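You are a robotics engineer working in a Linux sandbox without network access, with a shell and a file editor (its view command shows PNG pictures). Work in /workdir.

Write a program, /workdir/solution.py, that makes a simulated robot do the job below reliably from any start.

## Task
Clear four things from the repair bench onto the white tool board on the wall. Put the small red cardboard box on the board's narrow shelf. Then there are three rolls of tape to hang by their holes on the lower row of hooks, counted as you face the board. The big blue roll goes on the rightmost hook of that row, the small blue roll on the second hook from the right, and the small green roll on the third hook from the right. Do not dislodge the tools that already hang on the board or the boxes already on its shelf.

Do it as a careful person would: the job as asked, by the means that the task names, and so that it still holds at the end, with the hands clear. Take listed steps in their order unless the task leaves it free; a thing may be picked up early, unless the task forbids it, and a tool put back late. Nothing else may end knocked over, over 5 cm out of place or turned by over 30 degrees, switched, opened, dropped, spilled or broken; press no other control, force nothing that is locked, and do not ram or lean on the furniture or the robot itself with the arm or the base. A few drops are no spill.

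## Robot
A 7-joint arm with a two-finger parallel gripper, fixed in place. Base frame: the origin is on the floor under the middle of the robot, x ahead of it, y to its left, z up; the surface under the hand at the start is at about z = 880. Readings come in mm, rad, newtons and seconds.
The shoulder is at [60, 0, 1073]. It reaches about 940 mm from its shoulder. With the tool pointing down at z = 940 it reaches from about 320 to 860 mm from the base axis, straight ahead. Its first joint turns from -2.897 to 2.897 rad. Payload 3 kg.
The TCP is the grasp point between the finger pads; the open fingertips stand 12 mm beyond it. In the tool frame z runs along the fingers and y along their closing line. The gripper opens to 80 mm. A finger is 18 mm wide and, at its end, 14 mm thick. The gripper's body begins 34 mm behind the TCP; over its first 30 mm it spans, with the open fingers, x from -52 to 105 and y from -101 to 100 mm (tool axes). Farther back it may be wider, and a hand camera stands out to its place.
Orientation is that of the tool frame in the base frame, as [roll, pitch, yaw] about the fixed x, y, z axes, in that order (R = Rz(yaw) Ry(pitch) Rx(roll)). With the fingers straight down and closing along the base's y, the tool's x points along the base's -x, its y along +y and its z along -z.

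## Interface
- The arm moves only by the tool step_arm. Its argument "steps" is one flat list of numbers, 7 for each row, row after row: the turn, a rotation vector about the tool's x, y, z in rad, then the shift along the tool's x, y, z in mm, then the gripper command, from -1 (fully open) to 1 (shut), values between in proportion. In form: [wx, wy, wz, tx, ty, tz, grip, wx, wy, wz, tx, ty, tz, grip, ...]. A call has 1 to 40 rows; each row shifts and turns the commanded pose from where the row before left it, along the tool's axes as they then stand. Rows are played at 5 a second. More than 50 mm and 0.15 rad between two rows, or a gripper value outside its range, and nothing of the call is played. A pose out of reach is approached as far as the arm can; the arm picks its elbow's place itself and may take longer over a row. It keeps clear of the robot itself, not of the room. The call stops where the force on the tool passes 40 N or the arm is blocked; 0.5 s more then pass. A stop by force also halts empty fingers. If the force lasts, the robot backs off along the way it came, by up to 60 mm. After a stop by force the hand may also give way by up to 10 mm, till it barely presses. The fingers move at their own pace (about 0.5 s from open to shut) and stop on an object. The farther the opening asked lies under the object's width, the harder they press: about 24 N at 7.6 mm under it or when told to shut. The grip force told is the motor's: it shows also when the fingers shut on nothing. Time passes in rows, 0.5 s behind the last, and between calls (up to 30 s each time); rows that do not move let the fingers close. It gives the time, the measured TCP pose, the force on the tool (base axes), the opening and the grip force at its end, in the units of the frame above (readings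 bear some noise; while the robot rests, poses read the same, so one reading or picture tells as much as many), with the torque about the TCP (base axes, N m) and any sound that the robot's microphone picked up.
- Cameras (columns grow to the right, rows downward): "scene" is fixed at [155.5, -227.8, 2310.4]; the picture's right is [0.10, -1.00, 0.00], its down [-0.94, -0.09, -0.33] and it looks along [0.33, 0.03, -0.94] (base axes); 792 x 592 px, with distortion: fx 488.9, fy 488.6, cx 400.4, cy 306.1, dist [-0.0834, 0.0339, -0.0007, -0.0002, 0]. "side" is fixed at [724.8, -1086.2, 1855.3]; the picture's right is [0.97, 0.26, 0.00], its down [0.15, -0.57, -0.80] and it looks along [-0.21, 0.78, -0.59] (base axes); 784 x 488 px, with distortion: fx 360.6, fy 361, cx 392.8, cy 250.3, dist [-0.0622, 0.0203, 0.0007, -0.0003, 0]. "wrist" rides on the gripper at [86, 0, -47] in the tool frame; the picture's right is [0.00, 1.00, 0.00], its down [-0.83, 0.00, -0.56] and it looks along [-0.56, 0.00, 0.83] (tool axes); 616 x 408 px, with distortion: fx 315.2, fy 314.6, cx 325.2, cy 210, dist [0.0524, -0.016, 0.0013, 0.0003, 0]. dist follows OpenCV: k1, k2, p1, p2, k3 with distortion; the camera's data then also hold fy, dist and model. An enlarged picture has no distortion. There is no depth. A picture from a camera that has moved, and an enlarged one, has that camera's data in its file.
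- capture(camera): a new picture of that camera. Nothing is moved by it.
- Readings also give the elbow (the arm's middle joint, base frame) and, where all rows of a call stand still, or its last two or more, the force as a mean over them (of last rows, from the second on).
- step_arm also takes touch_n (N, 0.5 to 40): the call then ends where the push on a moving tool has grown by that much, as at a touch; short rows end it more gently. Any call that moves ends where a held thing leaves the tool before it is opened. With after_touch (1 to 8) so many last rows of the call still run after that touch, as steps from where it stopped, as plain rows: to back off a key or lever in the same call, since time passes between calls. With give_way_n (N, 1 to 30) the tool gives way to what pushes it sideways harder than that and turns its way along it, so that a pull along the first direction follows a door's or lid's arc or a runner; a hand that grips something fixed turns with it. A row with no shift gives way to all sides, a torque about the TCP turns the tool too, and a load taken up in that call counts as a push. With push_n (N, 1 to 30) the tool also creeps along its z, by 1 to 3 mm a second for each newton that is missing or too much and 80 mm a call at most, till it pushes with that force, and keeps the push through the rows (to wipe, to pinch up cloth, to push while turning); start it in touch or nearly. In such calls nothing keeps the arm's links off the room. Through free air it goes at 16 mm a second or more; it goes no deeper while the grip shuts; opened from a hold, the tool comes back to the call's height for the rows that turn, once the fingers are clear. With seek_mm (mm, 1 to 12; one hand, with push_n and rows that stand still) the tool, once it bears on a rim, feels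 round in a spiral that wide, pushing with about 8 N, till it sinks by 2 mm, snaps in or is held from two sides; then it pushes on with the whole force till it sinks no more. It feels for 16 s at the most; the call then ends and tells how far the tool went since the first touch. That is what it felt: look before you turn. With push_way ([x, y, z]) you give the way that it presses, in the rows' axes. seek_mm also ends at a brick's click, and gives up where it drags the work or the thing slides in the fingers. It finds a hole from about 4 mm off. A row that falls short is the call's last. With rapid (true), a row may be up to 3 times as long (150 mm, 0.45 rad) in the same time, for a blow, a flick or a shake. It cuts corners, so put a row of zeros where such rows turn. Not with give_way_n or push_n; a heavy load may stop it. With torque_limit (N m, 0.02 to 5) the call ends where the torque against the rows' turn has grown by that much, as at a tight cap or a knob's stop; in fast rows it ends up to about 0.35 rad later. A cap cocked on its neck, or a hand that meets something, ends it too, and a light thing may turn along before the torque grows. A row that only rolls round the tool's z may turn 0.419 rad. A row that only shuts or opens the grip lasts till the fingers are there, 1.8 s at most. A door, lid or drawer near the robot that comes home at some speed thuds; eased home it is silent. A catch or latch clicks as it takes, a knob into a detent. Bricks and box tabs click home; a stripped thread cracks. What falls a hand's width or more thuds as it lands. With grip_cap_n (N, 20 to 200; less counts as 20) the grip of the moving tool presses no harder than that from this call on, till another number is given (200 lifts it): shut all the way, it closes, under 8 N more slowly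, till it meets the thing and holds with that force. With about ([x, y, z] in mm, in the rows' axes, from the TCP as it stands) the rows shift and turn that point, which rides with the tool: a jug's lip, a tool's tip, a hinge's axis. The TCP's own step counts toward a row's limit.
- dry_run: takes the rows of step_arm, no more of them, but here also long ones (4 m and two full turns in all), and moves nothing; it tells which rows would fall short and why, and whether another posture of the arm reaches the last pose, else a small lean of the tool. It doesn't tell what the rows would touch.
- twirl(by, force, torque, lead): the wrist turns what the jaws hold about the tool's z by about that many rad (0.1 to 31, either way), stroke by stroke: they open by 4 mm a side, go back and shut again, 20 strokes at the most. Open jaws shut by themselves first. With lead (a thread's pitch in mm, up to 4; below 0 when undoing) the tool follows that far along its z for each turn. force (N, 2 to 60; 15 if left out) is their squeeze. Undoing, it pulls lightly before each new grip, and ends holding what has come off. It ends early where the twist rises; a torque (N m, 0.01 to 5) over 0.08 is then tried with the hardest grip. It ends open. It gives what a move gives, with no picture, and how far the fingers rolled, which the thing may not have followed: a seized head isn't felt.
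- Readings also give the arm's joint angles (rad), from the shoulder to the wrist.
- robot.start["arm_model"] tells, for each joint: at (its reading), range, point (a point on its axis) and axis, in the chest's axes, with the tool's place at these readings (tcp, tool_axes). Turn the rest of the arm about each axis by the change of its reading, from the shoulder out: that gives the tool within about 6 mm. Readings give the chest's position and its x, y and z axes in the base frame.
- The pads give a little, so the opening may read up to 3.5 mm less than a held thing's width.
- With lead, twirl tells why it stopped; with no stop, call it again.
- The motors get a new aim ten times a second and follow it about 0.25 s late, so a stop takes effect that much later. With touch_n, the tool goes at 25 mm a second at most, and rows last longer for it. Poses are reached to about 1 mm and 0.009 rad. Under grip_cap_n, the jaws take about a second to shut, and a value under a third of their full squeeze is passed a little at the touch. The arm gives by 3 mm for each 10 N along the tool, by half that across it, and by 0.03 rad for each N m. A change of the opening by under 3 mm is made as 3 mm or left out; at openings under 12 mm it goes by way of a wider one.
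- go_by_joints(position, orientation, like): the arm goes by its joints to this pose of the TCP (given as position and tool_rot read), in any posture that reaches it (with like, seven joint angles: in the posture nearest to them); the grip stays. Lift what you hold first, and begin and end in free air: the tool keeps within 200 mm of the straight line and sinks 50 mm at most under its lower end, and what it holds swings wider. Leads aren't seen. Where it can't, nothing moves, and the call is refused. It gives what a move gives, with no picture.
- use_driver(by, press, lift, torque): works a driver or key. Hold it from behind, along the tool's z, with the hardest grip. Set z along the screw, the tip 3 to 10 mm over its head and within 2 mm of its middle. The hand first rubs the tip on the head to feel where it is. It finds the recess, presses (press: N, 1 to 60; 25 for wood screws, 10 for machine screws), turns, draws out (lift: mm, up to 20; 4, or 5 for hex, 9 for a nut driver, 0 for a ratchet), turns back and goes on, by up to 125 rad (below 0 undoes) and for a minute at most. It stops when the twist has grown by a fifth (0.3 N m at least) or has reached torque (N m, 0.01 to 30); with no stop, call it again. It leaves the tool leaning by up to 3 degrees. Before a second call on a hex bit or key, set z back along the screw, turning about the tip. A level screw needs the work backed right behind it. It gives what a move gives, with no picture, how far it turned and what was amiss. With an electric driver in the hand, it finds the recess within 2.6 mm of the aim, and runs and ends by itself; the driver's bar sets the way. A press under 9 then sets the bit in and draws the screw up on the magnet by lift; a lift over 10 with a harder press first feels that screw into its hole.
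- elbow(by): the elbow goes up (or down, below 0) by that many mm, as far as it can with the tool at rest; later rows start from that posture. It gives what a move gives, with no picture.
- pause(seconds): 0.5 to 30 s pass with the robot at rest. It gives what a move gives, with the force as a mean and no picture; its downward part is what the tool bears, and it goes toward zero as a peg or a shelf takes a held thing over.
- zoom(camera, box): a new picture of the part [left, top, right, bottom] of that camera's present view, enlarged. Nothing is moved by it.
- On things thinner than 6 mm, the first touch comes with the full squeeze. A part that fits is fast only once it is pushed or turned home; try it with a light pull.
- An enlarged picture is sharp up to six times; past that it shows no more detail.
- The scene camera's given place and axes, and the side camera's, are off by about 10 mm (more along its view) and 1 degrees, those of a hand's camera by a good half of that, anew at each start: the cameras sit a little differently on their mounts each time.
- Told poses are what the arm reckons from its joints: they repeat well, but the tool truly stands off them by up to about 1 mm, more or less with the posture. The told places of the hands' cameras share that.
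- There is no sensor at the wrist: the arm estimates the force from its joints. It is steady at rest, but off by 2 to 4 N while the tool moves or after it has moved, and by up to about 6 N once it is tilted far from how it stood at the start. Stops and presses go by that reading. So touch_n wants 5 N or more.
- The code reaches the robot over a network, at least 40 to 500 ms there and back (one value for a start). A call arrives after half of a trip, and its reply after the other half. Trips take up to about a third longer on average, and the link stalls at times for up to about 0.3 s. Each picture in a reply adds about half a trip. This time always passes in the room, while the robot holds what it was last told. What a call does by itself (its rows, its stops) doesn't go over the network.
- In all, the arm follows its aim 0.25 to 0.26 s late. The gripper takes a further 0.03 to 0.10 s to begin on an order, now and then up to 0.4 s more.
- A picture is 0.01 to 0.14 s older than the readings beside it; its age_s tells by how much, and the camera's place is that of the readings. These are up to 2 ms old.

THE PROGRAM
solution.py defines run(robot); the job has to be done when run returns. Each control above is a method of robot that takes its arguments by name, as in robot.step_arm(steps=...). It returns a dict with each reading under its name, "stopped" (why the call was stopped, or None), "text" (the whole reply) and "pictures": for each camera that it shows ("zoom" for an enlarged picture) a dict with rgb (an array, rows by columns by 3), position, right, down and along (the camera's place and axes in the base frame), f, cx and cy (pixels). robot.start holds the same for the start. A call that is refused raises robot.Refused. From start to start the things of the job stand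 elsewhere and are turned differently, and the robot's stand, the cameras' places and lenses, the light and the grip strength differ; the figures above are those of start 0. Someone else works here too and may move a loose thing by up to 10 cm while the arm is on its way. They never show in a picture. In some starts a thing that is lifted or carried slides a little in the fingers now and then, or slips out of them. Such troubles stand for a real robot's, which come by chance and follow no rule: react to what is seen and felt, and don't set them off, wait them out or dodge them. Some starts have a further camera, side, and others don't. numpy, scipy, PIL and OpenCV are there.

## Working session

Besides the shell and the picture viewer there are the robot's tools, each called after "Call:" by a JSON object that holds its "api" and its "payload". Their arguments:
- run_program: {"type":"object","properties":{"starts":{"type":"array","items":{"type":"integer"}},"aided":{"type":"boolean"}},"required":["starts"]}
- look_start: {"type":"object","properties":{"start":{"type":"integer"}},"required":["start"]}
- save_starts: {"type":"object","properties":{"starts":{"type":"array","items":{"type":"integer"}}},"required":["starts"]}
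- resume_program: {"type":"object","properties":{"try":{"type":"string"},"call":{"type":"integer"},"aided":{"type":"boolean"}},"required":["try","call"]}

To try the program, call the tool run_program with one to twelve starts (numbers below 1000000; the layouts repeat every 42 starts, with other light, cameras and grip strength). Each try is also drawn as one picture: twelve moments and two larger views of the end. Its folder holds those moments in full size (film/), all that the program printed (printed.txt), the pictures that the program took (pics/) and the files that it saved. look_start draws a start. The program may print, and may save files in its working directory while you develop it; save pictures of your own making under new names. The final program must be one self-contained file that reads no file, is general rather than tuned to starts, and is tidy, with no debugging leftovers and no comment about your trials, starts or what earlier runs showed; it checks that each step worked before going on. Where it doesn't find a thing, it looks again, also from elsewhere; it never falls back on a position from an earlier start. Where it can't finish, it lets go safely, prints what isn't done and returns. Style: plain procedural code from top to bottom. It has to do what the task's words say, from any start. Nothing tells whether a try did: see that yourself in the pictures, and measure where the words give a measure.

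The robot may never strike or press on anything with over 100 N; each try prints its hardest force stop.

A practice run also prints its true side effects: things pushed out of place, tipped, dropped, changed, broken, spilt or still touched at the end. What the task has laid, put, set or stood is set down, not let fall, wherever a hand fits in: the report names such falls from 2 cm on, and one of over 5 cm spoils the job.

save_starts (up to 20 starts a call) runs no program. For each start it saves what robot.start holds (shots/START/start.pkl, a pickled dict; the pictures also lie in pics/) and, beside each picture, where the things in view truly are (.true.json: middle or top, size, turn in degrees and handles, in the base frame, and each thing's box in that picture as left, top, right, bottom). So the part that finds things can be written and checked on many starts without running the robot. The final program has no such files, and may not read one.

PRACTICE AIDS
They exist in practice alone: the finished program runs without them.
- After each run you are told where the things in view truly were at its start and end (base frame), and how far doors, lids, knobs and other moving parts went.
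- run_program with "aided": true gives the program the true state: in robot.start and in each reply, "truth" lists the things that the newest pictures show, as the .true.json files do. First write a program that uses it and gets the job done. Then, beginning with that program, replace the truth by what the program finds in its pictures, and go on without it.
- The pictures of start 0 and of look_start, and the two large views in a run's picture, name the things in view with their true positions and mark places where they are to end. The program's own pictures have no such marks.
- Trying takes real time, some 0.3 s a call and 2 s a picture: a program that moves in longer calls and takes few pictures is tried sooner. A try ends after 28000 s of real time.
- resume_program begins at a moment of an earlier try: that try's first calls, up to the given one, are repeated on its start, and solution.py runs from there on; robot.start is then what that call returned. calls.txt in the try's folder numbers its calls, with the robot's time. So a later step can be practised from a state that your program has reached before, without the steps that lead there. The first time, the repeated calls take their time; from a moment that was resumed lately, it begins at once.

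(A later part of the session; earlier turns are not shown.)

```bash
cd /workdir; cat src/20_board.py src/21_cal.py src/22_hooks.py src/23_survey.py
```

```text
# ---------------------------------------------------------------- the tool board

def dark_spots(view):
    """The pixel places of small dark spots."""
    grey = cv2.GaussianBlur(np.log(view.rgb.mean(2, dtype=np.float32) + 8), (0, 0), 1.2)
    depth = cv2.morphologyEx(grey, cv2.MORPH_BLACKHAT, np.ones((11, 11)))
    peaks = (depth == cv2.dilate(depth, np.ones((7, 7)))) & (depth > 0.1)
    spots, offsets = [], np.arange(-4, 5)
    for v, u in np.argwhere(peaks[5:-5, 5:-5]) + 5:
        patch = depth[v - 4:v + 5, u - 4:u + 5]
        if max(patch[[0, -1]].max(), patch[:, [0, -1]].max()) < 0.6 * depth[v, u]:
            weight = np.maximum(patch - 0.25 * depth[v, u], 0)
            spots.append([u, v] + np.array([weight.sum(0) @ offsets, weight.sum(1) @ offsets]) / weight.sum())
    return np.array(spots).reshape(-1, 2)


def hole_lattice(view):
    """The largest regular lattice among the dark spots, as (indices, pixels)."""
    spots, best = dark_spots(view), (np.zeros((0, 2)), np.zeros((0, 2)))
    if len(spots) < 40:
        return best
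    tree = cKDTree(spots)
    for seed in spots[::len(spots) // 30]:
        near = spots[tree.query(seed, 5)[1][1:]] - seed
        H = np.vstack([np.column_stack([*near[near.argmax(0)], seed]), Z])
        if abs(np.linalg.det(H)) <= 0.8 * np.prod(np.linalg.norm(H[:2, :2], axis=0)):
            continue
        for spread in (1, 2, 3, 5, 8, 12, 18, 30, 45):
            place = cv2.perspectiveTransform(spots[None], np.linalg.pinv(H))[0]
            index = np.round(place)
            fits = (np.abs(place - index).max(1) < (0.25 if spread < 3 else 0.15)) & (np.abs(index).max(1) <= spread)
            H = cv2.findHomography(index[fits], spots[fits])[0] if fits.sum() >= 7 else None
            if H is None:
                break
        else:
            along, across = np.linalg.solve(view.K, H).T[:2]
            square = abs(unit(along) @ unit(across)) < 0.1 and 0.8 < (along @ along) / (across @ across) < 1.25
            if square and fits.sum() > len(best[0]):
                best = index[fits], spots[fits]
    return best


def see_holes(view):
    """Stores the pegboard's holes in the view, in pixels and in space. Tells whether there is a board."""
    index, view.holes = hole_lattice(view)
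    if len(index) < 60:
        return False
    flat = np.c_[index * PITCH, np.zeros(len(index))]
    _, spin, shift = cv2.solvePnP(flat, view.holes, view.K, None)
    view.places = (flat @ turn(spin).T + shift.ravel()) @ view.axes.T + view.eye
    normal = view.axes @ turn(spin)[:, 2]
    view.inward = normal * np.sign(normal @ view.axes[:, 2])
    return abs(normal[2]) < 0.2


def board_axes(inward):
    """Columns: into the wall, to the left as one faces it, and up."""
    return frame(UP, inward)


def find_board(s):
    """Looks round for the pegboard and gives the first view that shows it."""
    for height, angle in product((350, 150), np.radians([0, 45, -45, 90, -90])):
        eye = s.arm.shoulder + 330 * level(angle) + height * UP
        view = look_from(s, eye, eye + level(angle), [UP])
        if view and see_holes(view):
            return view
    raise Failed("the tool board was not found")


def calibrate(s, views):
    """Fits the hand camera's mount and the board's pose to the holes seen in several views."""
    axes, origin = board_axes(views[0].inward), views[0].places[len(views[0].places) // 2]
    indices = []
    for view in views:
        place = (view.places - origin) @ axes[:, 1:] / PITCH
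        middle = place[np.linalg.norm(place - place.mean(0), axis=1).argmin()]
        indices.append(np.round(place - middle) + np.round(middle))

    def holes(x, index):
        return origin + x[7:] + index * PITCH @ (turn(UP * x[6]) @ axes)[:, 1:].T

    def misfit(x):
        return np.concatenate([(project(correct(view, x[:6]), holes(x, index)) - view.holes).ravel()
                               for view, index in zip(views, indices)])

    fit = least_squares(misfit, np.zeros(10), loss="cauchy", f_scale=0.7, x_scale="jac")
    if np.median(np.abs(misfit(fit.x))) > 0.8:
        raise Failed("the views of the tool board do not agree")
    s.mount_error = fit.x[:6]
    seen = holes(fit.x, np.vstack(indices))
    axes = turn(UP * fit.x[6]) @ axes
    low, high = np.percentile(seen @ axes, [0.5, 99.5], axis=0, method="nearest")
    between = seen[::7] + PITCH / 2 * (axes[:, 1] + UP)
    white = np.nanmedian([sample(view, in_clear(view, view.rgb), between[None])[0] for view in views], axis=(0, 1))
    s.board = SimpleNamespace(axes=axes, inward=axes[:, 0], left=axes[:, 1], face=low[0], low=low, high=high,
                              white=white)


def thin_things(board, view):
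    """How much each pixel stands out from the plain board around it; the board's holes don't count."""
    grey = view.rgb.mean(2, dtype=np.float32)
    plain = cv2.medianBlur(grey.astype(np.uint8), 21).astype(np.float32)
    contrast = np.abs(np.log((cv2.GaussianBlur(grey, (0, 0), 0.7) + 8) / (plain + 8)))
    eye, rays = view.eye @ board.axes, pixel_rays(view, pixel_grid(view)) @ board.axes
    met = eye + rays * ((board.face - eye[0]) / rays[..., :1])
    from_hole = ((met - board.low)[..., 1:] + PITCH / 2) % PITCH - PITCH / 2
    solid = (np.linalg.norm(from_hole, axis=2) > 6.5).astype(np.float32)
    filled = cv2.GaussianBlur(contrast * solid, (0, 0), 2.5) / (cv2.GaussianBlur(solid, (0, 0), 2.5) + 1e-3)
    return in_clear(view, np.minimum(np.where(solid > 0, contrast, np.minimum(filled, contrast)), 0.25))


def on_board(board, out, left, height):
    """The place that stands so far out from the board's face, so far to the left and so high."""
    return board.axes @ [board.face - out, left, height]


def slab(board, view, image, outs, lefts, heights):
    """The image's values on a grid of places before the board."""
    return np.array([sample(view, image, grid([board.face - out], lefts, heights)[0] @ board.axes.T) for out in outs])


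def agreed(values):
    """Of values from several views, the level that nearly all of them reach; 0 where too few see it."""
    values = np.sort(values, axis=0)
    return np.where(np.isnan(values[3]), 0, values[:3].mean(0))


def find_shelf(board, views):
    """The shelf's depth, the height of its underside and its longest free stretch."""
    outs, heights = np.arange(50.0, 150), np.arange(board.low[2], board.high[2])
    quarter = (board.high[1] - board.low[1]) / 4
    lefts = np.linspace(board.low[1] + quarter, board.high[1] - quarter, 41)
    rises = []
    for view in views:
        rise = np.gradient(slab(board, view, in_clear(view, np.log(view.rgb.mean(2) + 8)), outs, lefts, heights), axis=2)
        rises.append(np.where(np.isnan(rise).mean(1) > 0.5, np.nan, np.median(np.nan_to_num(rise), axis=1)))
    edge = agreed(rises)
    i, k = np.unravel_index(edge.argmax(), edge.shape)
    if edge[i, k] < 0.02:
        raise Failed("the board's shelf was not found")
    depth, underside = outs[i], heights[k]

    # The shelf is where no line of sight to a hole passes through its level.
    through = []
    for view in views:
        met = onto_level(view, view.holes, underside + 5) @ board.axes
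        through += list(met[np.abs(board.face - met[:, 0] - depth / 2) < depth / 2 - 8, 1])
    through = np.sort(through)
    gap = np.diff(through).argmax()
    lefts = np.arange(through[gap] + 8, through[gap + 1] - 8, 2)
    colourful = [np.ptp(np.log(view.rgb / board.white + 0.05), axis=2) for view in views]
    taken = agreed([slab(board, view, in_clear(view, image), np.arange(15, depth - 10, 4), lefts, underside + np.arange(26, 40, 3))
                    for view, image in zip(views, colourful)]).max((0, 2)) > 0.35
    stretches, count = ndimage.label(~taken)
    if count == 0:
        raise Failed("the shelf has no free place")
    free = lefts[stretches == np.bincount(stretches)[1:].argmax() + 1]
    return SimpleNamespace(depth=depth, underside=underside, free=(free[0], free[-1]))


def find_hooks(board, views, above):
    """The hooks of the lowest row, from the right. They are told by their upturned tips."""
    images = [thin_things(board, view) for view in views]

    def wire(outs, lefts, heights):
        return agreed([slab(board, view, image, outs, lefts, heights) for view, image in zip(views, images)])

    axes = np.arange(60.0, 120, 2), np.arange(board.low[1], board.high[1], 2), np.arange(above, board.high[2], 2)
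    upright = ndimage.uniform_filter1d(wire(*axes), 6, axis=2)
    upright -= ndimage.uniform_filter(upright, 11)
    prongs = []
    for peak in np.argwhere((upright == ndimage.maximum_filter(upright, (11, 9, 11))) & (upright > 0.075)):
        near = [axis[k] + np.arange(-reach, reach + 1) for axis, k, reach in zip(axes, peak, (14, 7, 22))]
        fine = wire(*near)
        parts = ndimage.label(fine > 0.55 * fine[13:16, 6:9, 20:25].max())[0]
        points = grid(*near)[(parts == parts[14, 7, 22]) & (parts > 0)]
        if len(points) and np.ptp(points[:, 2]) < 35:
            top = points[:, 2].max()
            out = points[points[:, 2] > top - 6, 0].mean()
            prongs.append([out, points[:, 1].mean(), top])
    prongs = np.array(sorted(prongs, key=lambda prong: prong[1])).reshape(-1, 3)
    for height in np.sort(prongs[:, 2]):
        row = prongs[np.abs(prongs[:, 2] - height) < 5]
        groups = np.split(row, np.flatnonzero(np.diff(row[:, 1]) > 40) + 1)
        if len(groups) >= 3:
            break
    else:
        raise Failed("the lower row of hooks was not found")
    hooks = []
    for group in groups:
        out, left, top = group.mean(0)
        heights = top - np.arange(8, 36, 0.5)
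        shaft = wire(np.arange(out - 45, out - 15, 2), group[:, 1], heights).mean((0, 1))
        hooks.append(SimpleNamespace(out=out, left=left, top=top, span=np.ptp(group[:, 1]),
                                     shaft=heights[ndimage.uniform_filter1d(shaft, 9).argmax()]))
    return hooks


def survey_board(s):
    """Finds the board, calibrates the hand camera on it, and measures its shelf and its hooks."""
    view = find_board(s)
    axes = board_axes(view.inward)
    shoulder = s.arm.shoulder @ axes
    face, _, height = np.median(view.places @ axes, axis=0)
    s.board = SimpleNamespace(face=face, inward=axes[:, 0])
    front = look_from(s, axes @ [face - 520, shoulder[1], height], axes @ [face, shoulder[1], height], [UP])
    seen = np.vstack([view.places, front.places] if front and see_holes(front) else [view.places]) @ axes
    _, middle, height = (seen.min(0) + seen.max(0)) / 2
    views = [front if front and see_holes(front) else view]
    for nearer in (0, 50):
        for out, aside, above, down in ((420, 210, -170, UP), (420, 0, -170, UP), (420, -210, -170, UP),
                                        (460, -210, 70, UP), (450, 0, 100, UP), (460, 210, 70, UP),
                                        (440, 120, -60, axes[:, 1])):
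            eye = np.array([face - out + nearer, (middle + shoulder[1]) / 2 + aside - 40, height + above - nearer])
            target = axes @ [face, middle + 0.3 * aside - 80, height - 30]
            for back in range(0, 125, 25):
                view = look_from(s, axes @ (eye + back * unit(shoulder - eye)), target, [down])
                if view:
                    views += [view] * see_holes(view)
                    break
        try:
            calibrate(s, views)
            s.shelf = find_shelf(s.board, views)
            s.hooks = find_hooks(s.board, views, s.shelf.underside + 90)
            return
        except Failed as trouble:
            failure = trouble
    raise failure
```

```bash
cd /workdir; cat src/30_bench.py src/40_things.py; cat dev/devlog.py dev/survey1.py dev/off.py
```

```text
# ---------------------------------------------------------------- the bench

def log_colour(s, view, blur):
    """The logarithms of red, green and blue, taking the board as white."""
    return np.log(cv2.GaussianBlur(view.rgb.astype(np.float32), (0, 0), blur) / s.board.white + 0.04)


def square(middle, half, step):
    """A level grid of places round a middle."""
    span = np.arange(-half, half + 1, step)
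    return middle + grid(span, span, [0])[:, :, 0]


def look_down(s, angle, radius=450):
    """A wide view of the bench, so many degrees to the left of the way to the wall."""
    way = turn(UP * np.radians(angle)) @ s.board.inward
    eye = radius * way + (s.arm.shoulder[2] + 350) * UP
    return look_from(s, eye, eye + way - 4.7 * UP, [np.cross(UP, way), np.cross(way, UP), way])


def look_round(s, place):
    """Views of a place on the bench from five sides."""
    way = unit(place * [1, 1, 0])
    middle = way * np.clip(place @ way, 420, 680) + (s.bench + 380) * UP
    downs = [turn(UP * angle) @ way for angle in np.radians(np.arange(0, 360, 45))]
    views = [look_from(s, middle + 140 * turn(UP * angle) @ way, place + 40 * UP, downs)
             for angle in np.radians([180, 108, 36, -36, -108])]
    return [view for view in views if view]


def bench_height(s, views, places, heights):
    """The height at which the fine grain seen in the views agrees best."""
    grains = [in_clear(view, np.tanh(40 * (log_colour(s, view, 1.2) - log_colour(s, view, 4)).mean(2)))
              for view in views]
    scores = []
    for z in heights:
        seen = [sample(view, grain, places + z * UP) for view, grain in zip(views, grains)]
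        products = np.array([a * b for a, b in combinations(seen, 2)])
        scores.append(np.nansum(products) / (np.isfinite(products).sum() + 500))
    return heights[np.argmax(scores)]


def bench_edge(s, views):
    """How far toward the wall the bench's front edge lies: the sharpest long line at the bench's height."""
    ins = np.arange(100.0, s.board.face - 350)
    places = grid(ins, np.arange(-600, 601, 8), [s.bench])[:, :, 0] @ s.board.axes.T
    steps = []
    for view in views:
        change = np.gradient(sample(view, in_clear(view, log_colour(s, view, 0.8)), places), axis=0)
        step = np.linalg.norm(np.ma.median(np.ma.masked_invalid(change), axis=1).filled(0), axis=1)
        usable = (np.isfinite(change[..., 0]).sum(1) > 30) & (ins < view.eye @ s.board.inward)
        steps.append(np.where(usable, step, np.nan))
    return ins[np.nan_to_num(np.sort(steps, axis=0)[:2].mean(0)).argmax()]


def survey_bench(s, things):
    """Measures the bench's height and front edge, and notes where the things lie."""
    views = [view for view in (look_down(s, angle) for angle in (30, 0, -30, -60)) if view]
    if len(views) < 2:
        raise Failed("the bench could not be looked at")
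    s.bench = bench_height(s, views, square(0, 800, 8), s.arm.shoulder[2] + np.arange(-450, 50, 2))
    s.edge = bench_edge(s, views)
    for thing, view in product(things, views):
        spot(s, view, thing)


def clutter(s, views, middle):
    """Points on top of all that stands on the bench round a place: what no view sees bare bench through."""
    places = square(np.r_[middle[:2], s.bench], 200, 4)
    on_bench = places @ s.board.inward > s.edge + 4
    levels = np.arange(8, 140, 4)
    solid = np.tile(on_bench, (len(levels), 1, 1))
    witnesses = np.zeros(solid.shape, int)
    for view in views:
        colour = log_colour(s, view, 0.8)
        wood = np.ma.median(np.ma.masked_invalid(sample(view, in_clear(view, colour), places)[on_bench]), axis=0)
        red, green, blue = np.moveaxis(colour - wood.filled(0), 2, 0)
        gloss = blue - green
        bare = (np.abs(red - green + 0.45 * gloss) < 0.07) & (np.abs(gloss) < 0.3) & (green > -0.3)
        bare = ndimage.binary_opening(bare, iterations=3)
        bare |= onto_level(view, pixel_grid(view), s.bench) @ s.board.inward < s.edge + 4
        seen = np.array([sample(view, in_clear(view, bare), places + z * UP) for z in levels])
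        solid &= ~(seen > 0.5)
        witnesses += np.isfinite(seen)
    solid = ndimage.binary_opening(solid & (witnesses >= 2), np.ones((2, 2, 2)))
    tops = (solid * levels[:, None, None]).max(0)
    return (places + tops[..., None] * UP)[tops > 0]


# ---------------------------------------------------------------- the things

def new_thing(name, colour, hook=None, core_range=None):
    """A roll's size is (outer radius, radius of its card core, width); the box's is its three sides."""
    return SimpleNamespace(name=name, colour=colour, hook=hook, roll=hook is not None, core_range=core_range,
                           centre=None, axes=np.eye(3), size=None)


def altered(thing, **changes):
    return SimpleNamespace(**{**vars(thing), **changes})


def colour_mask(s, view, colour):
    red, green, blue = np.moveaxis(log_colour(s, view, 0.6), 2, 0)
    if colour == "red":
        return (red - green > 0.52) & (red + blue - 2 * green > 0.3)
    if colour == "green":
        return (green - red > 0.1) & (green - blue > 0.1)
    return (blue - red > 0.17) & (blue - green > 0.08)


def circle(radius, z):
    angles = np.linspace(0, 2 * np.pi, 48, endpoint=False)
    return np.column_stack([radius * np.cos(angles), radius * np.sin(angles), np.full(48, z)])


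def corners(thing, grow=0):
    """Points whose convex hull is the thing, or the thing grown by a margin."""
    if thing.roll:
        local = np.vstack([circle(thing.size[0] + grow, side * (thing.size[2] / 2 + grow)) for side in (1, -1)])
    else:
        local = np.array(list(product((1, -1), repeat=3))) * (thing.size / 2 + grow)
    return thing.centre + local @ thing.axes.T


def rolls_seen(s, view, thing):
    """Rings of the roll's colour and size that lie on the bench."""
    mask = colour_mask(s, view, thing.colour)
    contours, links = cv2.findContours(mask.astype(np.uint8), cv2.RETR_CCOMP, cv2.CHAIN_APPROX_NONE)
    for k, contour in enumerate(contours):
        if links[0, k, 3] < 0 or len(contour) < 20:
            continue
        hole = onto_level(view, contour[:, 0], s.bench + 20)[:, :2].astype(np.float32)
        (x, y), core = cv2.minEnclosingCircle(hole)
        if not thing.core_range[0] < core < thing.core_range[1] or cv2.contourArea(hole) < 0.7 * np.pi * core ** 2:
            continue
        radii = np.arange(core + 3, 2.2 * core)
        rings = np.array([circle(radius, s.bench + 20) for radius in radii]) + [x, y, 0]
        beyond = sample(view, mask.astype(np.float32), rings, outside=0).mean(1) < 0.5
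        if beyond.any() and not beyond[0]:
            yield altered(thing, centre=np.array([x, y, s.bench + 10]), axes=np.eye(3),
                          size=np.array([radii[beyond.argmax()], core, 20]))


def boxes_seen(s, view, thing):
    """Patches of the box's colour and of a small box's size that lie on the bench."""
    mask = colour_mask(s, view, thing.colour)
    redness = log_colour(s, view, 0.6) @ [1, -1, 0]
    bridge = int(16 * view.K[0, 0] / (view.eye[2] - s.bench)) | 1
    patches, count = ndimage.label(cv2.dilate(ndimage.binary_opening(mask).astype(np.uint8), np.ones((bridge, bridge))))
    for k in range(1, count + 1):
        patch = mask & (patches == k)
        if patch.sum() < 150 or np.percentile(redness[patch], 70) < 0.65 or (view.hidden & (patches == k)).any():
            continue
        points = onto_level(view, np.argwhere(patch)[:, ::-1], s.bench + 25)[:, :2].astype(np.float32)
        (x, y), sides, angle = cv2.minAreaRect(points)
        if 40 < max(sides) < 150 and 22 < min(sides) < 85:
            yield altered(thing, centre=np.array([x, y, s.bench + 20]), size=np.array([max(sides), min(sides), 40]),
                          axes=turn(UP * np.radians(angle + 90 * (sides[1] > sides[0]))))


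def sightings(s, view, thing):
    """What could be the thing in this view, within reach on the bench; the nearest to its last place first."""
    found = [seen for seen in (rolls_seen if thing.roll else boxes_seen)(s, view, thing)
             if s.edge - 20 < seen.centre @ s.board.inward < s.board.face and np.hypot(*seen.centre[:2]) < 950]
    last = np.zeros(3) if thing.centre is None else thing.centre
    return sorted(found, key=lambda seen: np.linalg.norm(seen.centre - last))


def spot(s, view, thing):
    """Notes where the thing lies if the view shows it, and tells whether it does."""
    found = sightings(s, view, thing)
    if found:
        thing.centre = found[0].centre
    return bool(found)


def colour_edges(s, view, thing, margin):
    """The pixels on the rim of the thing's colour near where it should be: (outer rim, rim of the hole)."""
    mask = colour_mask(s, view, thing.colour)
    near = silhouette(view, corners(thing, margin))
    if not thing.roll:
        mask = (ndimage.binary_opening(mask) & near).astype(np.uint8)
        if mask.any():
            cv2.fillConvexPoly(mask, cv2.convexHull(cv2.findNonZero(mask)), 1)
        mask = mask > 0
    rim = mask & ~ndimage.binary_erosion(mask) & near & ~view.hidden
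    slope = np.dstack(np.gradient(cv2.GaussianBlur(mask.astype(np.float32), (0, 0), 1.5))[::-1])[rim]
    slope /= np.linalg.norm(slope, axis=1, keepdims=True) + 1e-6
    pixels = np.argwhere(rim)[:, ::-1] - 0.5 * slope
    outer = np.sum(slope * (project(view, thing.centre) - pixels), axis=1) > 0
    return pixels[outer], pixels[~outer & thing.roll]


def outside_by(view, points, pixels):
    """How far, in mm at the points' distance, each pixel lies outside their convex hull."""
    shown = project(view, points)
    hull = shown[cv2.convexHull(shown.astype(np.float32), returnPoints=False)[:, 0]]
    normals = (np.roll(hull, -1, axis=0) - hull) @ [[0, -1], [1, 0]]
    normals /= np.linalg.norm(normals, axis=1, keepdims=True) + 1e-9
    scale = (points.mean(0) - view.eye) @ view.axes[:, 2] / view.K[0, 0]
    return scale * (pixels @ normals.T - np.sum(hull * normals, axis=1)).max(1)


def rim_misfit(thing, views, edges):
    """How far the seen rims are from the thing's; a rim that falls short of it, as at a label, counts less."""
    misfits = []
    for view, (outer, inner) in zip(views, edges):
        gap = outside_by(view, corners(thing), outer)
        misfits.append(gap if thing.roll else np.where(gap < 0, 0.5 * gap, gap))
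        if thing.roll:
            face = np.sign((view.eye - thing.centre) @ thing.axes[:, 2]) * thing.size[2] / 2
            misfits.append(outside_by(view, thing.centre + circle(thing.size[1], face) @ thing.axes.T, inner))
    return np.concatenate(misfits)


def fit(s, views, shape, spread):
    """Fits shape(x) to the views, x being about 0 give or take spread. Gives it and the length of rim that fits."""
    x = np.zeros(len(spread))
    for margin, scale in ((20, 4.0), (10, 1.5), (5, 0.7)):
        edges = [colour_edges(s, view, shape(x * spread), margin) for view in views]
        x = least_squares(lambda x: np.r_[rim_misfit(shape(x * spread), views, edges), x], x,
                          loss="cauchy", f_scale=scale, max_nfev=30).x
    thing = shape(x * spread)
    distance = np.mean([np.linalg.norm(thing.centre - view.eye) for view in views])
    fitting = np.sum(np.abs(rim_misfit(thing, views, edges)) < 1.5)
    return thing, fitting * distance / views[0].K[0, 0] / len(views)


def fit_on_bench(s, views, thing, resize):
    """The thing's place on the bench, and with resize its size too."""
    def shape(x):
        size = thing.size + x[3:] if resize else thing.size
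        return altered(thing, size=size, axes=turn(UP * x[2]) @ thing.axes,
                       centre=np.r_[thing.centre[:2] + x[:2], s.bench + size[2] / 2])

    return fit(s, views, shape, np.array([10, 10, 0.2] + [10] * 3 * resize))


def inspect(s, thing):
    """Measures the thing and what stands round it. Looks over the whole bench where it is not at its last place."""
    for angle in (None, None, -30, -60, 0, 30, 60, -90, 90):
        if angle is not None:
            view = look_down(s, angle)
            if not (view and spot(s, view, thing)):
                continue
        if thing.centre is None:
            continue
        views = look_round(s, np.r_[thing.centre[:2], s.bench])
        found = [seen[0] for seen in (sightings(s, view, thing) for view in views) if seen]
        if not found:
            thing.centre = None
            continue
        thing.centre = found[-1].centre
        if len(found) < 3 or max(np.linalg.norm(seen.centre - thing.centre) for seen in found) > 25:
            continue
        s.bench = bench_height(s, views, square(thing.centre * [1, 1, 0], 150, 3), s.bench + np.arange(-8, 8, 0.5))
        fitted, rim = fit_on_bench(s, views, min(found, key=lambda seen: seen.size[1]), resize=True)
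        if rim > 120:
            vars(thing).update(vars(fitted))
            tops = clutter(s, views, thing.centre)
            local = (tops - thing.centre) @ thing.axes
            own = (np.hypot(*local.T[:2]) < thing.size[0] + 5 if thing.roll
                   else (np.abs(local[:, :2]) < thing.size[:2] / 2 + 8).all(1))
            return tops[~own]
    raise Failed("it was not found on the bench")


def in_hand(s):
    """The held thing, in the tool's frame, as a new picture shows it: it may have slid in the fingers."""
    check_hold(s)
    held = s.held

    def shape(x):
        return altered(held, centre=s.p + s.R @ (held.centre + x[:3]), axes=s.R @ turn(x[3:]) @ held.axes)

    seen, rim = fit(s, [look(s)], shape, np.array([5, 0.2, 5, 0.003, 0.1, 0.003]))
    if rim > 25:
        s.held = altered(held, centre=(seen.centre - s.p) @ s.R, axes=s.R.T @ seen.axes)
    return s.held


def check_hold(s):
    if abs(s.width - s.held.grip_width) > 5:
        raise Failed("it slipped out of the fingers")


import pickle, time
LOG = []
_look = look
def look(s):
    v = _look(s); v.p, v.R, v.q, v.width = s.p, s.R, s.q, s.width; v.tag = getattr(s, 'tag', ''); LOG.append(v); return v
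_travel = travel
def travel(s, p, R):
    q0 = s.q; ok = _travel(s, p, R)
    path = [q0 + (s.q - q0) * k for k in np.linspace(0, 1, 12)]
    gap = min(wall_gap(s, q) for q in path); low = min(forward(s.arm, q)[0][2] for q in path) - min(forward(s.arm, q)[0][2] for q in (q0, s.q))
    if not ok or gap < 240 or low < -25: print('  travel', p.round(), ok, s.q.round(2), 'gap %.0f low %.0f' % (gap, low))
    return ok

def run(robot):
    s = begin(robot)
    s.truth = {}
    try: job(s)
    finally: pickle.dump(dict(log=LOG, truth=s.truth, start={k: v for k, v in robot.start.items() if k != 'pictures'}), open('log.pkl', 'wb'))
def job(s):
    t0 = time.time()
    cap = s.robot.capture
    def capture(**k):
        r = cap(**k)
        for t in r.get('truth', []): s.truth[(t['name'], tuple(t.get('centre', t.get('top'))))] = t
        return r
    s.robot = SimpleNamespace(capture=capture, go_by_joints=s.robot.go_by_joints, step_arm=s.robot.step_arm, Refused=s.robot.Refused)
    s.tag = 'find'
    v = find_board(s)
    B = board_axes(v.inward); n, l = B[:, 0], B[:, 1]
    P = v.places @ B; sh = s.arm.shoulder @ B
    plane = np.median(P[:, 0]); zc = (P[:, 2].min() + P[:, 2].max()) / 2
    s.board = SimpleNamespace(face=plane, inward=n)
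    s.tag = 'over'
    v = look_from(s, B @ [plane - 520, sh[1], zc], B @ [plane, sh[1], zc], [UP]); see_holes(v)
    P = v.places @ B; lo, hi = P.min(0), P.max(0)
    lc = (lo[1] + hi[1]) / 2; zc = (lo[2] + hi[2]) / 2
    s.tag = 'board'
    for dn, dl, dz, down in ((420, 210, -170, UP), (420, 0, -170, UP), (420, -210, -170, UP), (460, -210, 70, UP), (450, 0, 100, UP), (460, 210, 70, UP), (440, 0, -40, l)):
        e = np.array([plane - dn, (lc + sh[1]) / 2 + dl - 40, zc + dz]); t = np.array([plane, lc + dl * 0.3 - 80, zc - 30])
        for k in range(5):
            v = look_from(s, B @ (e + 25 * k * unit(sh - e)), B @ t, [down])
            if v: print(k, see_holes(v), len(v.holes), s.q.round(2)); break
    s.tag = 'sweep'
    a0 = np.arctan2(n[1], n[0])
    for a in np.radians([0, -35, -70]):
        d = level(a0 + a); eye = 450 * d + UP * 1420
        look_from(s, eye, eye - UP * 540 + d * 115, [level(a0 + a + k * np.pi / 2) for k in range(4)]); print(s.q.round(2))
    for (name, c), t in list(s.truth.items()):
        if 'tape' in name or 'fret wire' in name:
            c = np.array(c, float); s.tag = 'close %s %d %d' % (name, c[0], c[1])
            d = unit(c * [1, 1, 0]); e = np.cross(UP, d); mid = d * np.clip(c @ d, 420, 680) + UP * (c[2] + 370)
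            for a, b in ((1, 1), (1, -1), (-1, -1), (-1, 1)):
                look_from(s, mid + 100 * a * d + 100 * b * e, c + 40 * UP, [level(np.arctan2(d[1], d[0]) + k * np.pi / 4) for k in range(8)])
    print(time.time() - t0)
import sys, glob, pickle, time
for f in sorted(glob.glob('/workdir/src/[1-6]*.py')): exec(compile(open(f).read(), f, 'exec'))
np.set_printoptions(suppress=True, precision=2, linewidth=200)
def load(run, portrait=True):
    D = pickle.load(open(run + '/log.pkl', 'rb'))
    s = SimpleNamespace(arm=make_arm(D['start']), mount_error=np.zeros(6), board=None, L=D['log'], truth=list(D['truth'].values()))
    for v in s.L: correct(v, np.zeros(6)); v.hidden = fingers_and_rim(v, v.p, v.R, v.width)
    s.views = [v for v in s.L if v.tag in ('over', 'board')]
    if not portrait: s.views = s.views[:7]
    s.views = [v for v in s.views if see_holes(v)]
    calibrate(s, s.views)
    for v in s.L: correct(v, s.mount_error)
    h = [t for t in s.truth if t['name'] == 'bottom third tool board hook'][0]
    a = np.radians(h['yaw'] + 90); s.n = level(a); s.l = np.cross(UP, s.n); s.o = np.array([*h['top'][:2], 0]) + s.n + 114.3 * s.l
    s.T = lambda p: (np.asarray(p) - s.o) @ np.array([s.n, s.l, UP]).T
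    s.TB = lambda p: s.T(np.asarray(p) @ s.board.axes.T)
    return s
def save(name, im): cv2.imwrite('/workdir/pics/' + name + '.png', im[..., ::-1] if im.ndim == 3 else im)
```

```bash
cd /workdir; cat dev/mech.py; echo ------; cat dev/far5.py; echo -----; cat dev/t8.py; cat dev/mont.py; cat tab.py; python tab.py | head -60
```

```text
def run(robot):
    S=begin(robot)
    try: job(S)
    finally: pickle.dump(S.log,open('log.pkl','wb'))
def job(S):
    T=S.robot.start['truth']; print([k for k in S.robot.start])
    o,n,l=true_frame(T); W=lambda a,b,c:o+a*n+b*l+c*UP
    def down(y,p):
        best=None
        for s in (1,-1):
            R=frame(-UP,np.cross(s*y,-UP)); q,e=ik(S.arm,p,R); c=e+abs(q[6]+0.5)
            if best is None or c<best[0]: best=(c,R)
        return best[1]
    box=[t for t in T if t['name']=='fret wire box'][0]
    c=np.array(box['centre']); a=np.radians(box['yaw']); u=np.array([np.cos(a),np.sin(a),0])
    p=c+UP*(20-11+12); R=down(np.cross(UP,u),p)
    travel(S,p+UP*150,R,'above box'); jaws(S,62); line(S,p+UP*30,R); shot(S,'pregrasp'); line(S,p,R,mm=10,touch_n=10); jaws(S,0,4); shot(S,'held0'); line(S,p+UP*150,R); shot(S,'held')
    th=np.radians(40); U=-np.sin(th)*n+np.cos(th)*UP; A=np.cos(th)*n+np.sin(th)*UP
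    E=W(-26,-185,1308); P=E+20*A+41*U; R=frame(-U,-l)
    travel(S,P+UP*25-n*140,R,'pre shelf'); shot(S,'preshelf')
    line(S,P+UP*25,R,mm=20); shot(S,'overshelf'); zshot(S,'side',E,60,'side')
    line(S,P-UP*3,R,mm=5,touch_n=5); zshot(S,'side',E,60,'side')
    jaws(S,50); shot(S,'open50'); line(S,S.p+A*8,R,mm=4); shot(S,'shift'); jaws(S,60); jaws(S,70); jaws(S,80); shot(S,'open80'); zshot(S,'side',E,60,'side')
    line(S,S.p+U*20,R,mm=10); line(S,S.p-n*140,R); shot(S,'placed')
    tapes=sorted([np.array(t['centre']) for t in T if 'tape' in t['name']],key=lambda c:c@l)
    for c,hl,big in zip(tapes,(-368,-114,114),(1,0,0)):
        hh=12.5 if big else 9.5
        y=l if big else unit(l+n*0)
        p=c+UP*(hh-(18 if big else 14)+12)+(l*46.7 if big else 0)
        R=frame(-UP,-n)
        travel(S,p+UP*150,R,'above roll'); jaws(S,45 if big else 80); line(S,p+UP*30,R); shot(S,'pregrasp'); line(S,p,R,mm=10,touch_n=10); jaws(S,0,4); shot(S,'held0')
        off=S.R.T@(c-S.p); print('off',off)
        line(S,p+UP*150,R); shot(S,'held')
        R=frame(n,-UP)
        if big: R=turn(-n*np.radians(-30))@R
        at=lambda a,z:W(a,hl,z)-R@off
        zin=1498 if big else 1510; zend=1503-(35.8 if big else 17.5); nend=-10 if big else -8
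        travel(S,at(-150,zin),R,'pre hook'); shot(S,'prehook')
        line(S,at(-70,zin),R); shot(S,'nearhook')
        line(S,at(nend,zin),R,mm=8,touch_n=8); shot(S,'threaded')
        line(S,at(nend,zend-4),R,mm=5,touch_n=5,tag='lower'); print('touch z',(S.p+S.R@off)[2]); shot(S,'lowered'); zshot(S,'side',W(0,hl,1490),60,'side')
        jaws(S,34 if big else 80); line(S,S.p-n*50,R,mm=10,touch_n=8); line(S,S.p-n*100,R); shot(S,'hung'); print([t for t in S.truth if 'tape' in t['name']])
------
def run(robot):
    S=begin(robot)
    try: job(S)
    finally: pickle.dump(S.log,open('log.pkl','wb'))
def job(S):
    S.grip=1.
    n=unit([1,1,0]); l=np.cross(UP,n); o=np.array([537,701,0.])+n+114*l; W=lambda a,b,c:o+a*n+b*l+c*UP
    T=W(-35,114.3,1520.6)
    def tell():
        zshot(S,'side',T,65,'side'); print([(((np.array(t['centre'])-o)@np.array([n,l,UP]).T).round(1),t['tilt'],t['yaw']) for t in S.log[-1][3] if t['name']=='insulating tape' and t['centre'][2]>900])
    line(S,S.p-S.R[:,1]*2,mm=3); tell()
    for w in (26,36,50,80):
        jaws(S,w); tell()
    line(S,S.p-S.R[:,2]*80); tell(); shot(S,'after')
    S.robot.pause(seconds=5); tell()
-----
exec(open('/workdir/dev/off.py').read())
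ims=[]
for run in sys.argv[1:]:
    s = load(run); b = s.board
    things=[new_thing('box','red'),new_thing('big','blue',0,(30,60)),new_thing('blue','blue',1,(12,30)),new_thing('green','green',2,(12,30))]
    sw=[v for v in s.L if v.tag=='sweep']
    s.bench=bench_height(s,sw,square(0,800,8),1073+np.arange(-450,50,2.)); s.edge=bench_edge(s,sw); print(run,s.bench,s.TB([s.edge,0,0])[0])
    for th in things:
        print(' ',th.name,[len(sightings(s,v,th)) for v in sw],end=' ')
        for v in sw: spot(s,v,th)
        tag=min({v.tag for v in s.L if v.tag.startswith('close')},key=lambda t:np.linalg.norm(np.array([*map(float,t.split()[-2:])])-th.centre[:2]))
        V=[v for v in s.L if v.tag==tag]; c=np.array([*map(float,tag.split()[-2:]),0]); t=time.time()
        found=[x[0] for x in (sightings(s,v,th) for v in V) if x]
        s.bench=bench_height(s,V,square(th.centre*[1,1,0],150,3),s.bench+np.arange(-8,8,0.5))
        f,rim=fit_on_bench(s,V,min(found,key=lambda x:x.size[1]),True)
        print(len(found),np.ptp([x.centre for x in found],axis=0)[:2].round(),'err',(f.centre-c).round(1),f.size.round(1),np.degrees(turn_of(f.axes)[2]).round(1),round(rim),round(time.time()-t,1))
    v=s.L[3]; im=v.rgb.copy(); im[v.hidden]=im[v.hidden]//2+[100,0,0]; ims.append(cv2.resize(im,None,fx=.6,fy=.6))
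save('t3',np.hstack(ims))
import pickle, cv2, numpy as np, sys
D=pickle.load(open(sys.argv[1]+'/log.pkl','rb')); L=D['log']
sel=[int(v) for v in sys.argv[2].split(',')] if len(sys.argv)>2 and sys.argv[2][0].isdigit() else [i for i,e in enumerate(L) if len(sys.argv)<3 or any(k in e.tag for k in sys.argv[2].split(','))]
cols=int(sys.argv[3]) if len(sys.argv)>3 else 3
ims=[]
for i in sel:
    e=L[i]; im=cv2.resize(getattr(e,'drawn',e.rgb),(616,408) if cols<=3 else (462,306),interpolation=cv2.INTER_AREA); cv2.putText(im,f'{i} {e.tag}',(5,25),0,0.7,(255,255,0),2); ims.append(im)
while len(ims)%cols: ims.append(ims[0]*0)
N=cols*(3 if cols<=3 else 4)
for k in range(0,len(ims),N):
    s=ims[k:k+N]
    cv2.imwrite(f'/workdir/pics/m{k//N}.png',np.vstack([np.hstack(s[j:j+cols]) for j in range(0,len(s),cols)])[:,:,::-1])
print(len(L),[(i,e.tag) for i,e in enumerate(L)] if len(sys.argv)<3 else sel)
import json, numpy as np, sys, glob
def frame(th):
    for t in th:
        if t['name']=='bottom third tool board hook':
            a=np.radians(t['yaw']+90); n=np.array([np.cos(a),np.sin(a)]); l=np.array([-n[1],n[0]]); o=np.array(t['top'][:2])+n*1+l*114
            return o,n,l,t['yaw']+90
allt={}
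for i in sorted(int(d.split('/')[1]) for d in glob.glob('shots/*')):
    seen={}
    for f in glob.glob(f'shots/{i}/pics/*.true.json'):
        for t in json.load(open(f))['things']:
            seen[(t['name'],tuple(t.get('centre',t.get('top'))))]=t
    o,n,l,yaw=frame(seen.values())
    f=lambda p:(int(round((np.array(p[:2])-o)@n)),int(round((np.array(p[:2])-o)@l)))
    s=f'{i} yaw {yaw} ncam {len(glob.glob(f"shots/{i}/pics/*.true.json"))} robot {f([0,0])} '
    for k,t in sorted(seen.items()):
        if 'tape' in k[0] or 'fret wire' in k[0]: s+=f'{k[0][:4]} {f(k[1])} '+(f"{t['yaw']-yaw} {t['tilt']} " if 'fret' in k[0] else '')
    for k,t in sorted(seen.items()):
        if 'screw box' in k[0] or 'sleev' in k[0]: s+=f'{k[0][:2]} {f(k[1])} '
    print(s)
    for t in seen.values():
        p=np.array(t.get('centre',t.get('top')))
        q=(int(round((p[:2]-o)@n/10))*10,int(round((p[:2]-o)@l/10))*10,int(p[2]))
        if 'fret wire' in t['name']: continue
        allt.setdefault((t['name'],q),(t.get('size'),t.get('yaw',0)-yaw,t.get('foot_top_z')))
for k,v in sorted(allt.items()): print(k,v)
0 yaw 0.0 ncam 3 robot (-827, 20) fret (-425, -418) -152.0 0 insu (-537, -420) insu (-537, -310) mask (-497, -620) sc (0, -20) sc (0, 52) sl (0, 150) 
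1 yaw 45.0 ncam 3 robot (-827, 20) fret (-462, -509) -159.0 0 insu (-537, -309) insu (-537, -419) mask (-497, -620) 
2 yaw 0.0 ncam 3 robot (-827, -80) fret (-433, -366) 173.0 0 insu (-537, -420) insu (-537, -310) mask (-497, -620) sc (0, -20) sc (0, 52) 
3 yaw 45.0 ncam 3 robot (-826, -180) fret (-440, -451) -80.0 0 insu (-536, -310) insu (-536, -420) mask (-497, -620) 
4 yaw 45.0 ncam 3 robot (-827, -80) fret (-463, -382) 133.0 90 insu (-544, -309) insu (-537, -419) mask (-497, -620) 
5 yaw 0.0 ncam 3 robot (-827, -80) fret (-398, -483) 90.0 0 insu (-537, -420) insu (-537, -310) mask (-497, -620) sc (0, -20) sc (0, 52) 
6 yaw 45.0 ncam 3 robot (-827, -80) fret (-438, -384) -143.0 0 insu (-537, -311) insu (-537, -419) mask (-497, -620) 
7 yaw 45.0 ncam 3 robot (-876, -230) fret (-454, -340) -29.0 0 insu (-536, -310) insu (-536, -420) mask (-497, -620) 
8 yaw 0.0 ncam 3 robot (-827, -130) fret (-428, -402) 134.0 0 insu (-537, -420) insu (-537, -310) mask (-497, -620) sc (0, -20) sc (0, 52) 
9 yaw 0.0 ncam 3 robot (-827, -180) fret (-420, -383) -18.0 0 insu (-537, -420) insu (-537, -310) mask (-497, -620) sc (0, -20) sc (0, 52) 
10 yaw 0.0 ncam 3 robot (-827, -180) fret (-458, -310) 87.0 0 insu (-537, -420) insu (-537, -310) mask (-497, -620) sc (0, -20) sc (0, 52) 
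11 yaw 45.0 ncam 3 robot (-876, -230) fret (-437, -406) -9.0 0 insu (-536, -310) insu (-536, -420) mask (-497, -620) 
12 yaw 0.0 ncam 3 robot (-827, -180) fret (-424, -370) -44.0 0 insu (-537, -420) insu (-537, -310) mask (-497, -620) sc (0, -20) sc (0, 52) 
13 yaw 45.0 ncam 3 robot (-827, -130) fret (-483, -354) 116.0 90 insu (-549, -307) insu (-537, -419) mask (-497, -620) 
14 yaw 45.0 ncam 3 robot (-876, -130) fret (-434, -417) -91.0 0 insu (-536, -310) insu (-537, -419) mask (-497, -620) 
15 yaw 45.0 ncam 3 robot (-826, -180) fret (-451, -296) -57.0 90 insu (-538, -311) insu (-536, -420) mask (-497, -620) 
16 yaw 0.0 ncam 3 robot (-827, -180) fret (-419, -385) -29.0 0 insu (-537, -420) insu (-537, -310) mask (-497, -620) sc (0, -20) sc (0, 52) 
17 yaw 45.0 ncam 3 robot (-876, -130) fret (-432, -460) 76.0 0 insu (-536, -310) insu (-537, -419) mask (-497, -620) 
18 yaw 0.0 ncam 3 robot (-827, -180) fret (-511, -510) -33.0 0 insu (-537, -420) insu (-537, -310) mask (-497, -620) sc (0, -20) sc (0, 52) 
19 yaw 45.0 ncam 3 robot (-827, -80) fret (-474, -416) 90.0 0 insu (-537, -311) insu (-537, -419) mask (-497, -620) 
('a guitar string', (-350, 290, 999)) (None, 0.0, None)
('a string tuning peg', (-310, -100, 979)) (None, 0.0, None)
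('b string tuning peg', (-430, -100, 979)) (None, 0.0, None)
('bottom right tool board hook', (-10, -370, 1503)) ([6.0, 42.0], -90.0, None)
('bottom second tool board hook', (0, 110, 1503)) ([6.0, 38.0], -90.0, None)
('bottom second tool board hook', (0, 120, 1503)) ([6.0, 38.0], -90.0, None)
('bottom third tool board hook', (0, -110, 1503)) ([6.0, 38.0], -90.0, None)
('boxed valve', (-60, -720, 1480)) ([30.0, 30.0, 80.0], -90.0, [1440.0, 1520.0])
('boxed valve', (-60, -690, 1480)) ([30.0, 30.0, 80.0], -90.0, [1440.0, 1520.0])
('boxed valve', (-60, -660, 1480)) ([30.0, 30.0, 80.0], -90.0, [1440.0, 1520.0])
('boxed valve', (-60, -650, 1480)) ([30.0, 30.0, 80.0], -90.0, [1440.0, 1520.0])
('clamped jack plug', (-330, -550, 921)) ([105.0, 70.0, 82.0], -90.0, [880.0, 962.0])
('d guitar string', (-360, 290, 999)) (None, 0.0, None)
('d string tuning peg', (-310, -140, 979)) (None, 0.0, None)
('g string tuning peg', (-430, -140, 979)) (None, 0.0, None)
('g string tuning peg', (-430, -130, 979)) (None, -45.0, None)
('insulating tape', (-550, -310, 889)) ([62.0, 62.0, 19.0], 84.0, [880.0, 899.0])
('insulating tape', (-540, -420, 889)) ([62.0, 62.0, 19.0], 90.0, [880.0, 899.0])
('insulating tape', (-540, -310, 889)) ([62.0, 62.0, 19.0], 90.0, [880.0, 899.0])
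('iron temperature knob', (-310, -360, 915)) (None, -45.0, None)
('low e guitar string', (-340, 290, 999)) (None, 0.0, None)
('low e tuning peg', (-310, -60, 979)) (None, 0.0, None)
('masking tape', (-500, -620, 892)) ([112.0, 112.0, 25.0], 90.0, [880.0, 905.0])
('nut driver', (30, -190, 1599)) ([229.0, 34.0, 30.0], -165.0, [1484.0, 1714.0])
('screw box', (0, -20, 1330)) ([60.0, 50.0, 45.0], -93.0, [1308.0, 1353.0])
('screw box', (0, 50, 1330)) ([60.0, 50.0, 45.0], -87.0, [1308.0, 1353.0])
('sleeving box', (0, 150, 1323)) ([110.0, 40.0, 30.0], -89.0, [1308.0, 1338.0])
('soldering iron', (-260, -280, 929)) ([186.0, 23.0, 24.0], 0.0, [914.0, 943.0])
('soldering station', (-250, -340, 922)) ([190.0, 205.0, 85.0], -90.0, [880.0, 965.0])
('soldering station switch', (-310, -410, 917)) (None, -45.0, None)
('solvent dish', (-570, -810, 889)) ([70.0, 68.0, 18.0], -90.0, [880.0, 898.0])
('spare knob', (-60, -710, 1212)) ([22.0, 21.0, 16.0], -118.0, [1204.0, 1220.0])
('spare knob', (-60, -680, 1212)) ([22.0, 21.0, 16.0], -68.0, [1204.0, 1220.0])
('spare knob', (-20, -710, 1212)) ([22.0, 21.0, 16.0], -161.0, [1204.0, 1220.0])
('spare knob', (-20, -680, 1212)) ([22.0, 21.0, 16.0], 124.0, [1204.0, 1220.0])
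('tool board shelf', (0, 0, 1308)) ([532.0, 90.0], -90.0, None)
('valve heater switch', (-480, -780, 972)) (None, -45.0, None)
('valve test button', (-480, -960, 963)) (None, -45.0, None)
('valve tester', (-430, -880, 927)) ([284.0, 204.0, 94.0], -90.0, [880.0, 974.0])
('valve type dial', (-480, -860, 969)) (None, -45.0, None)
```

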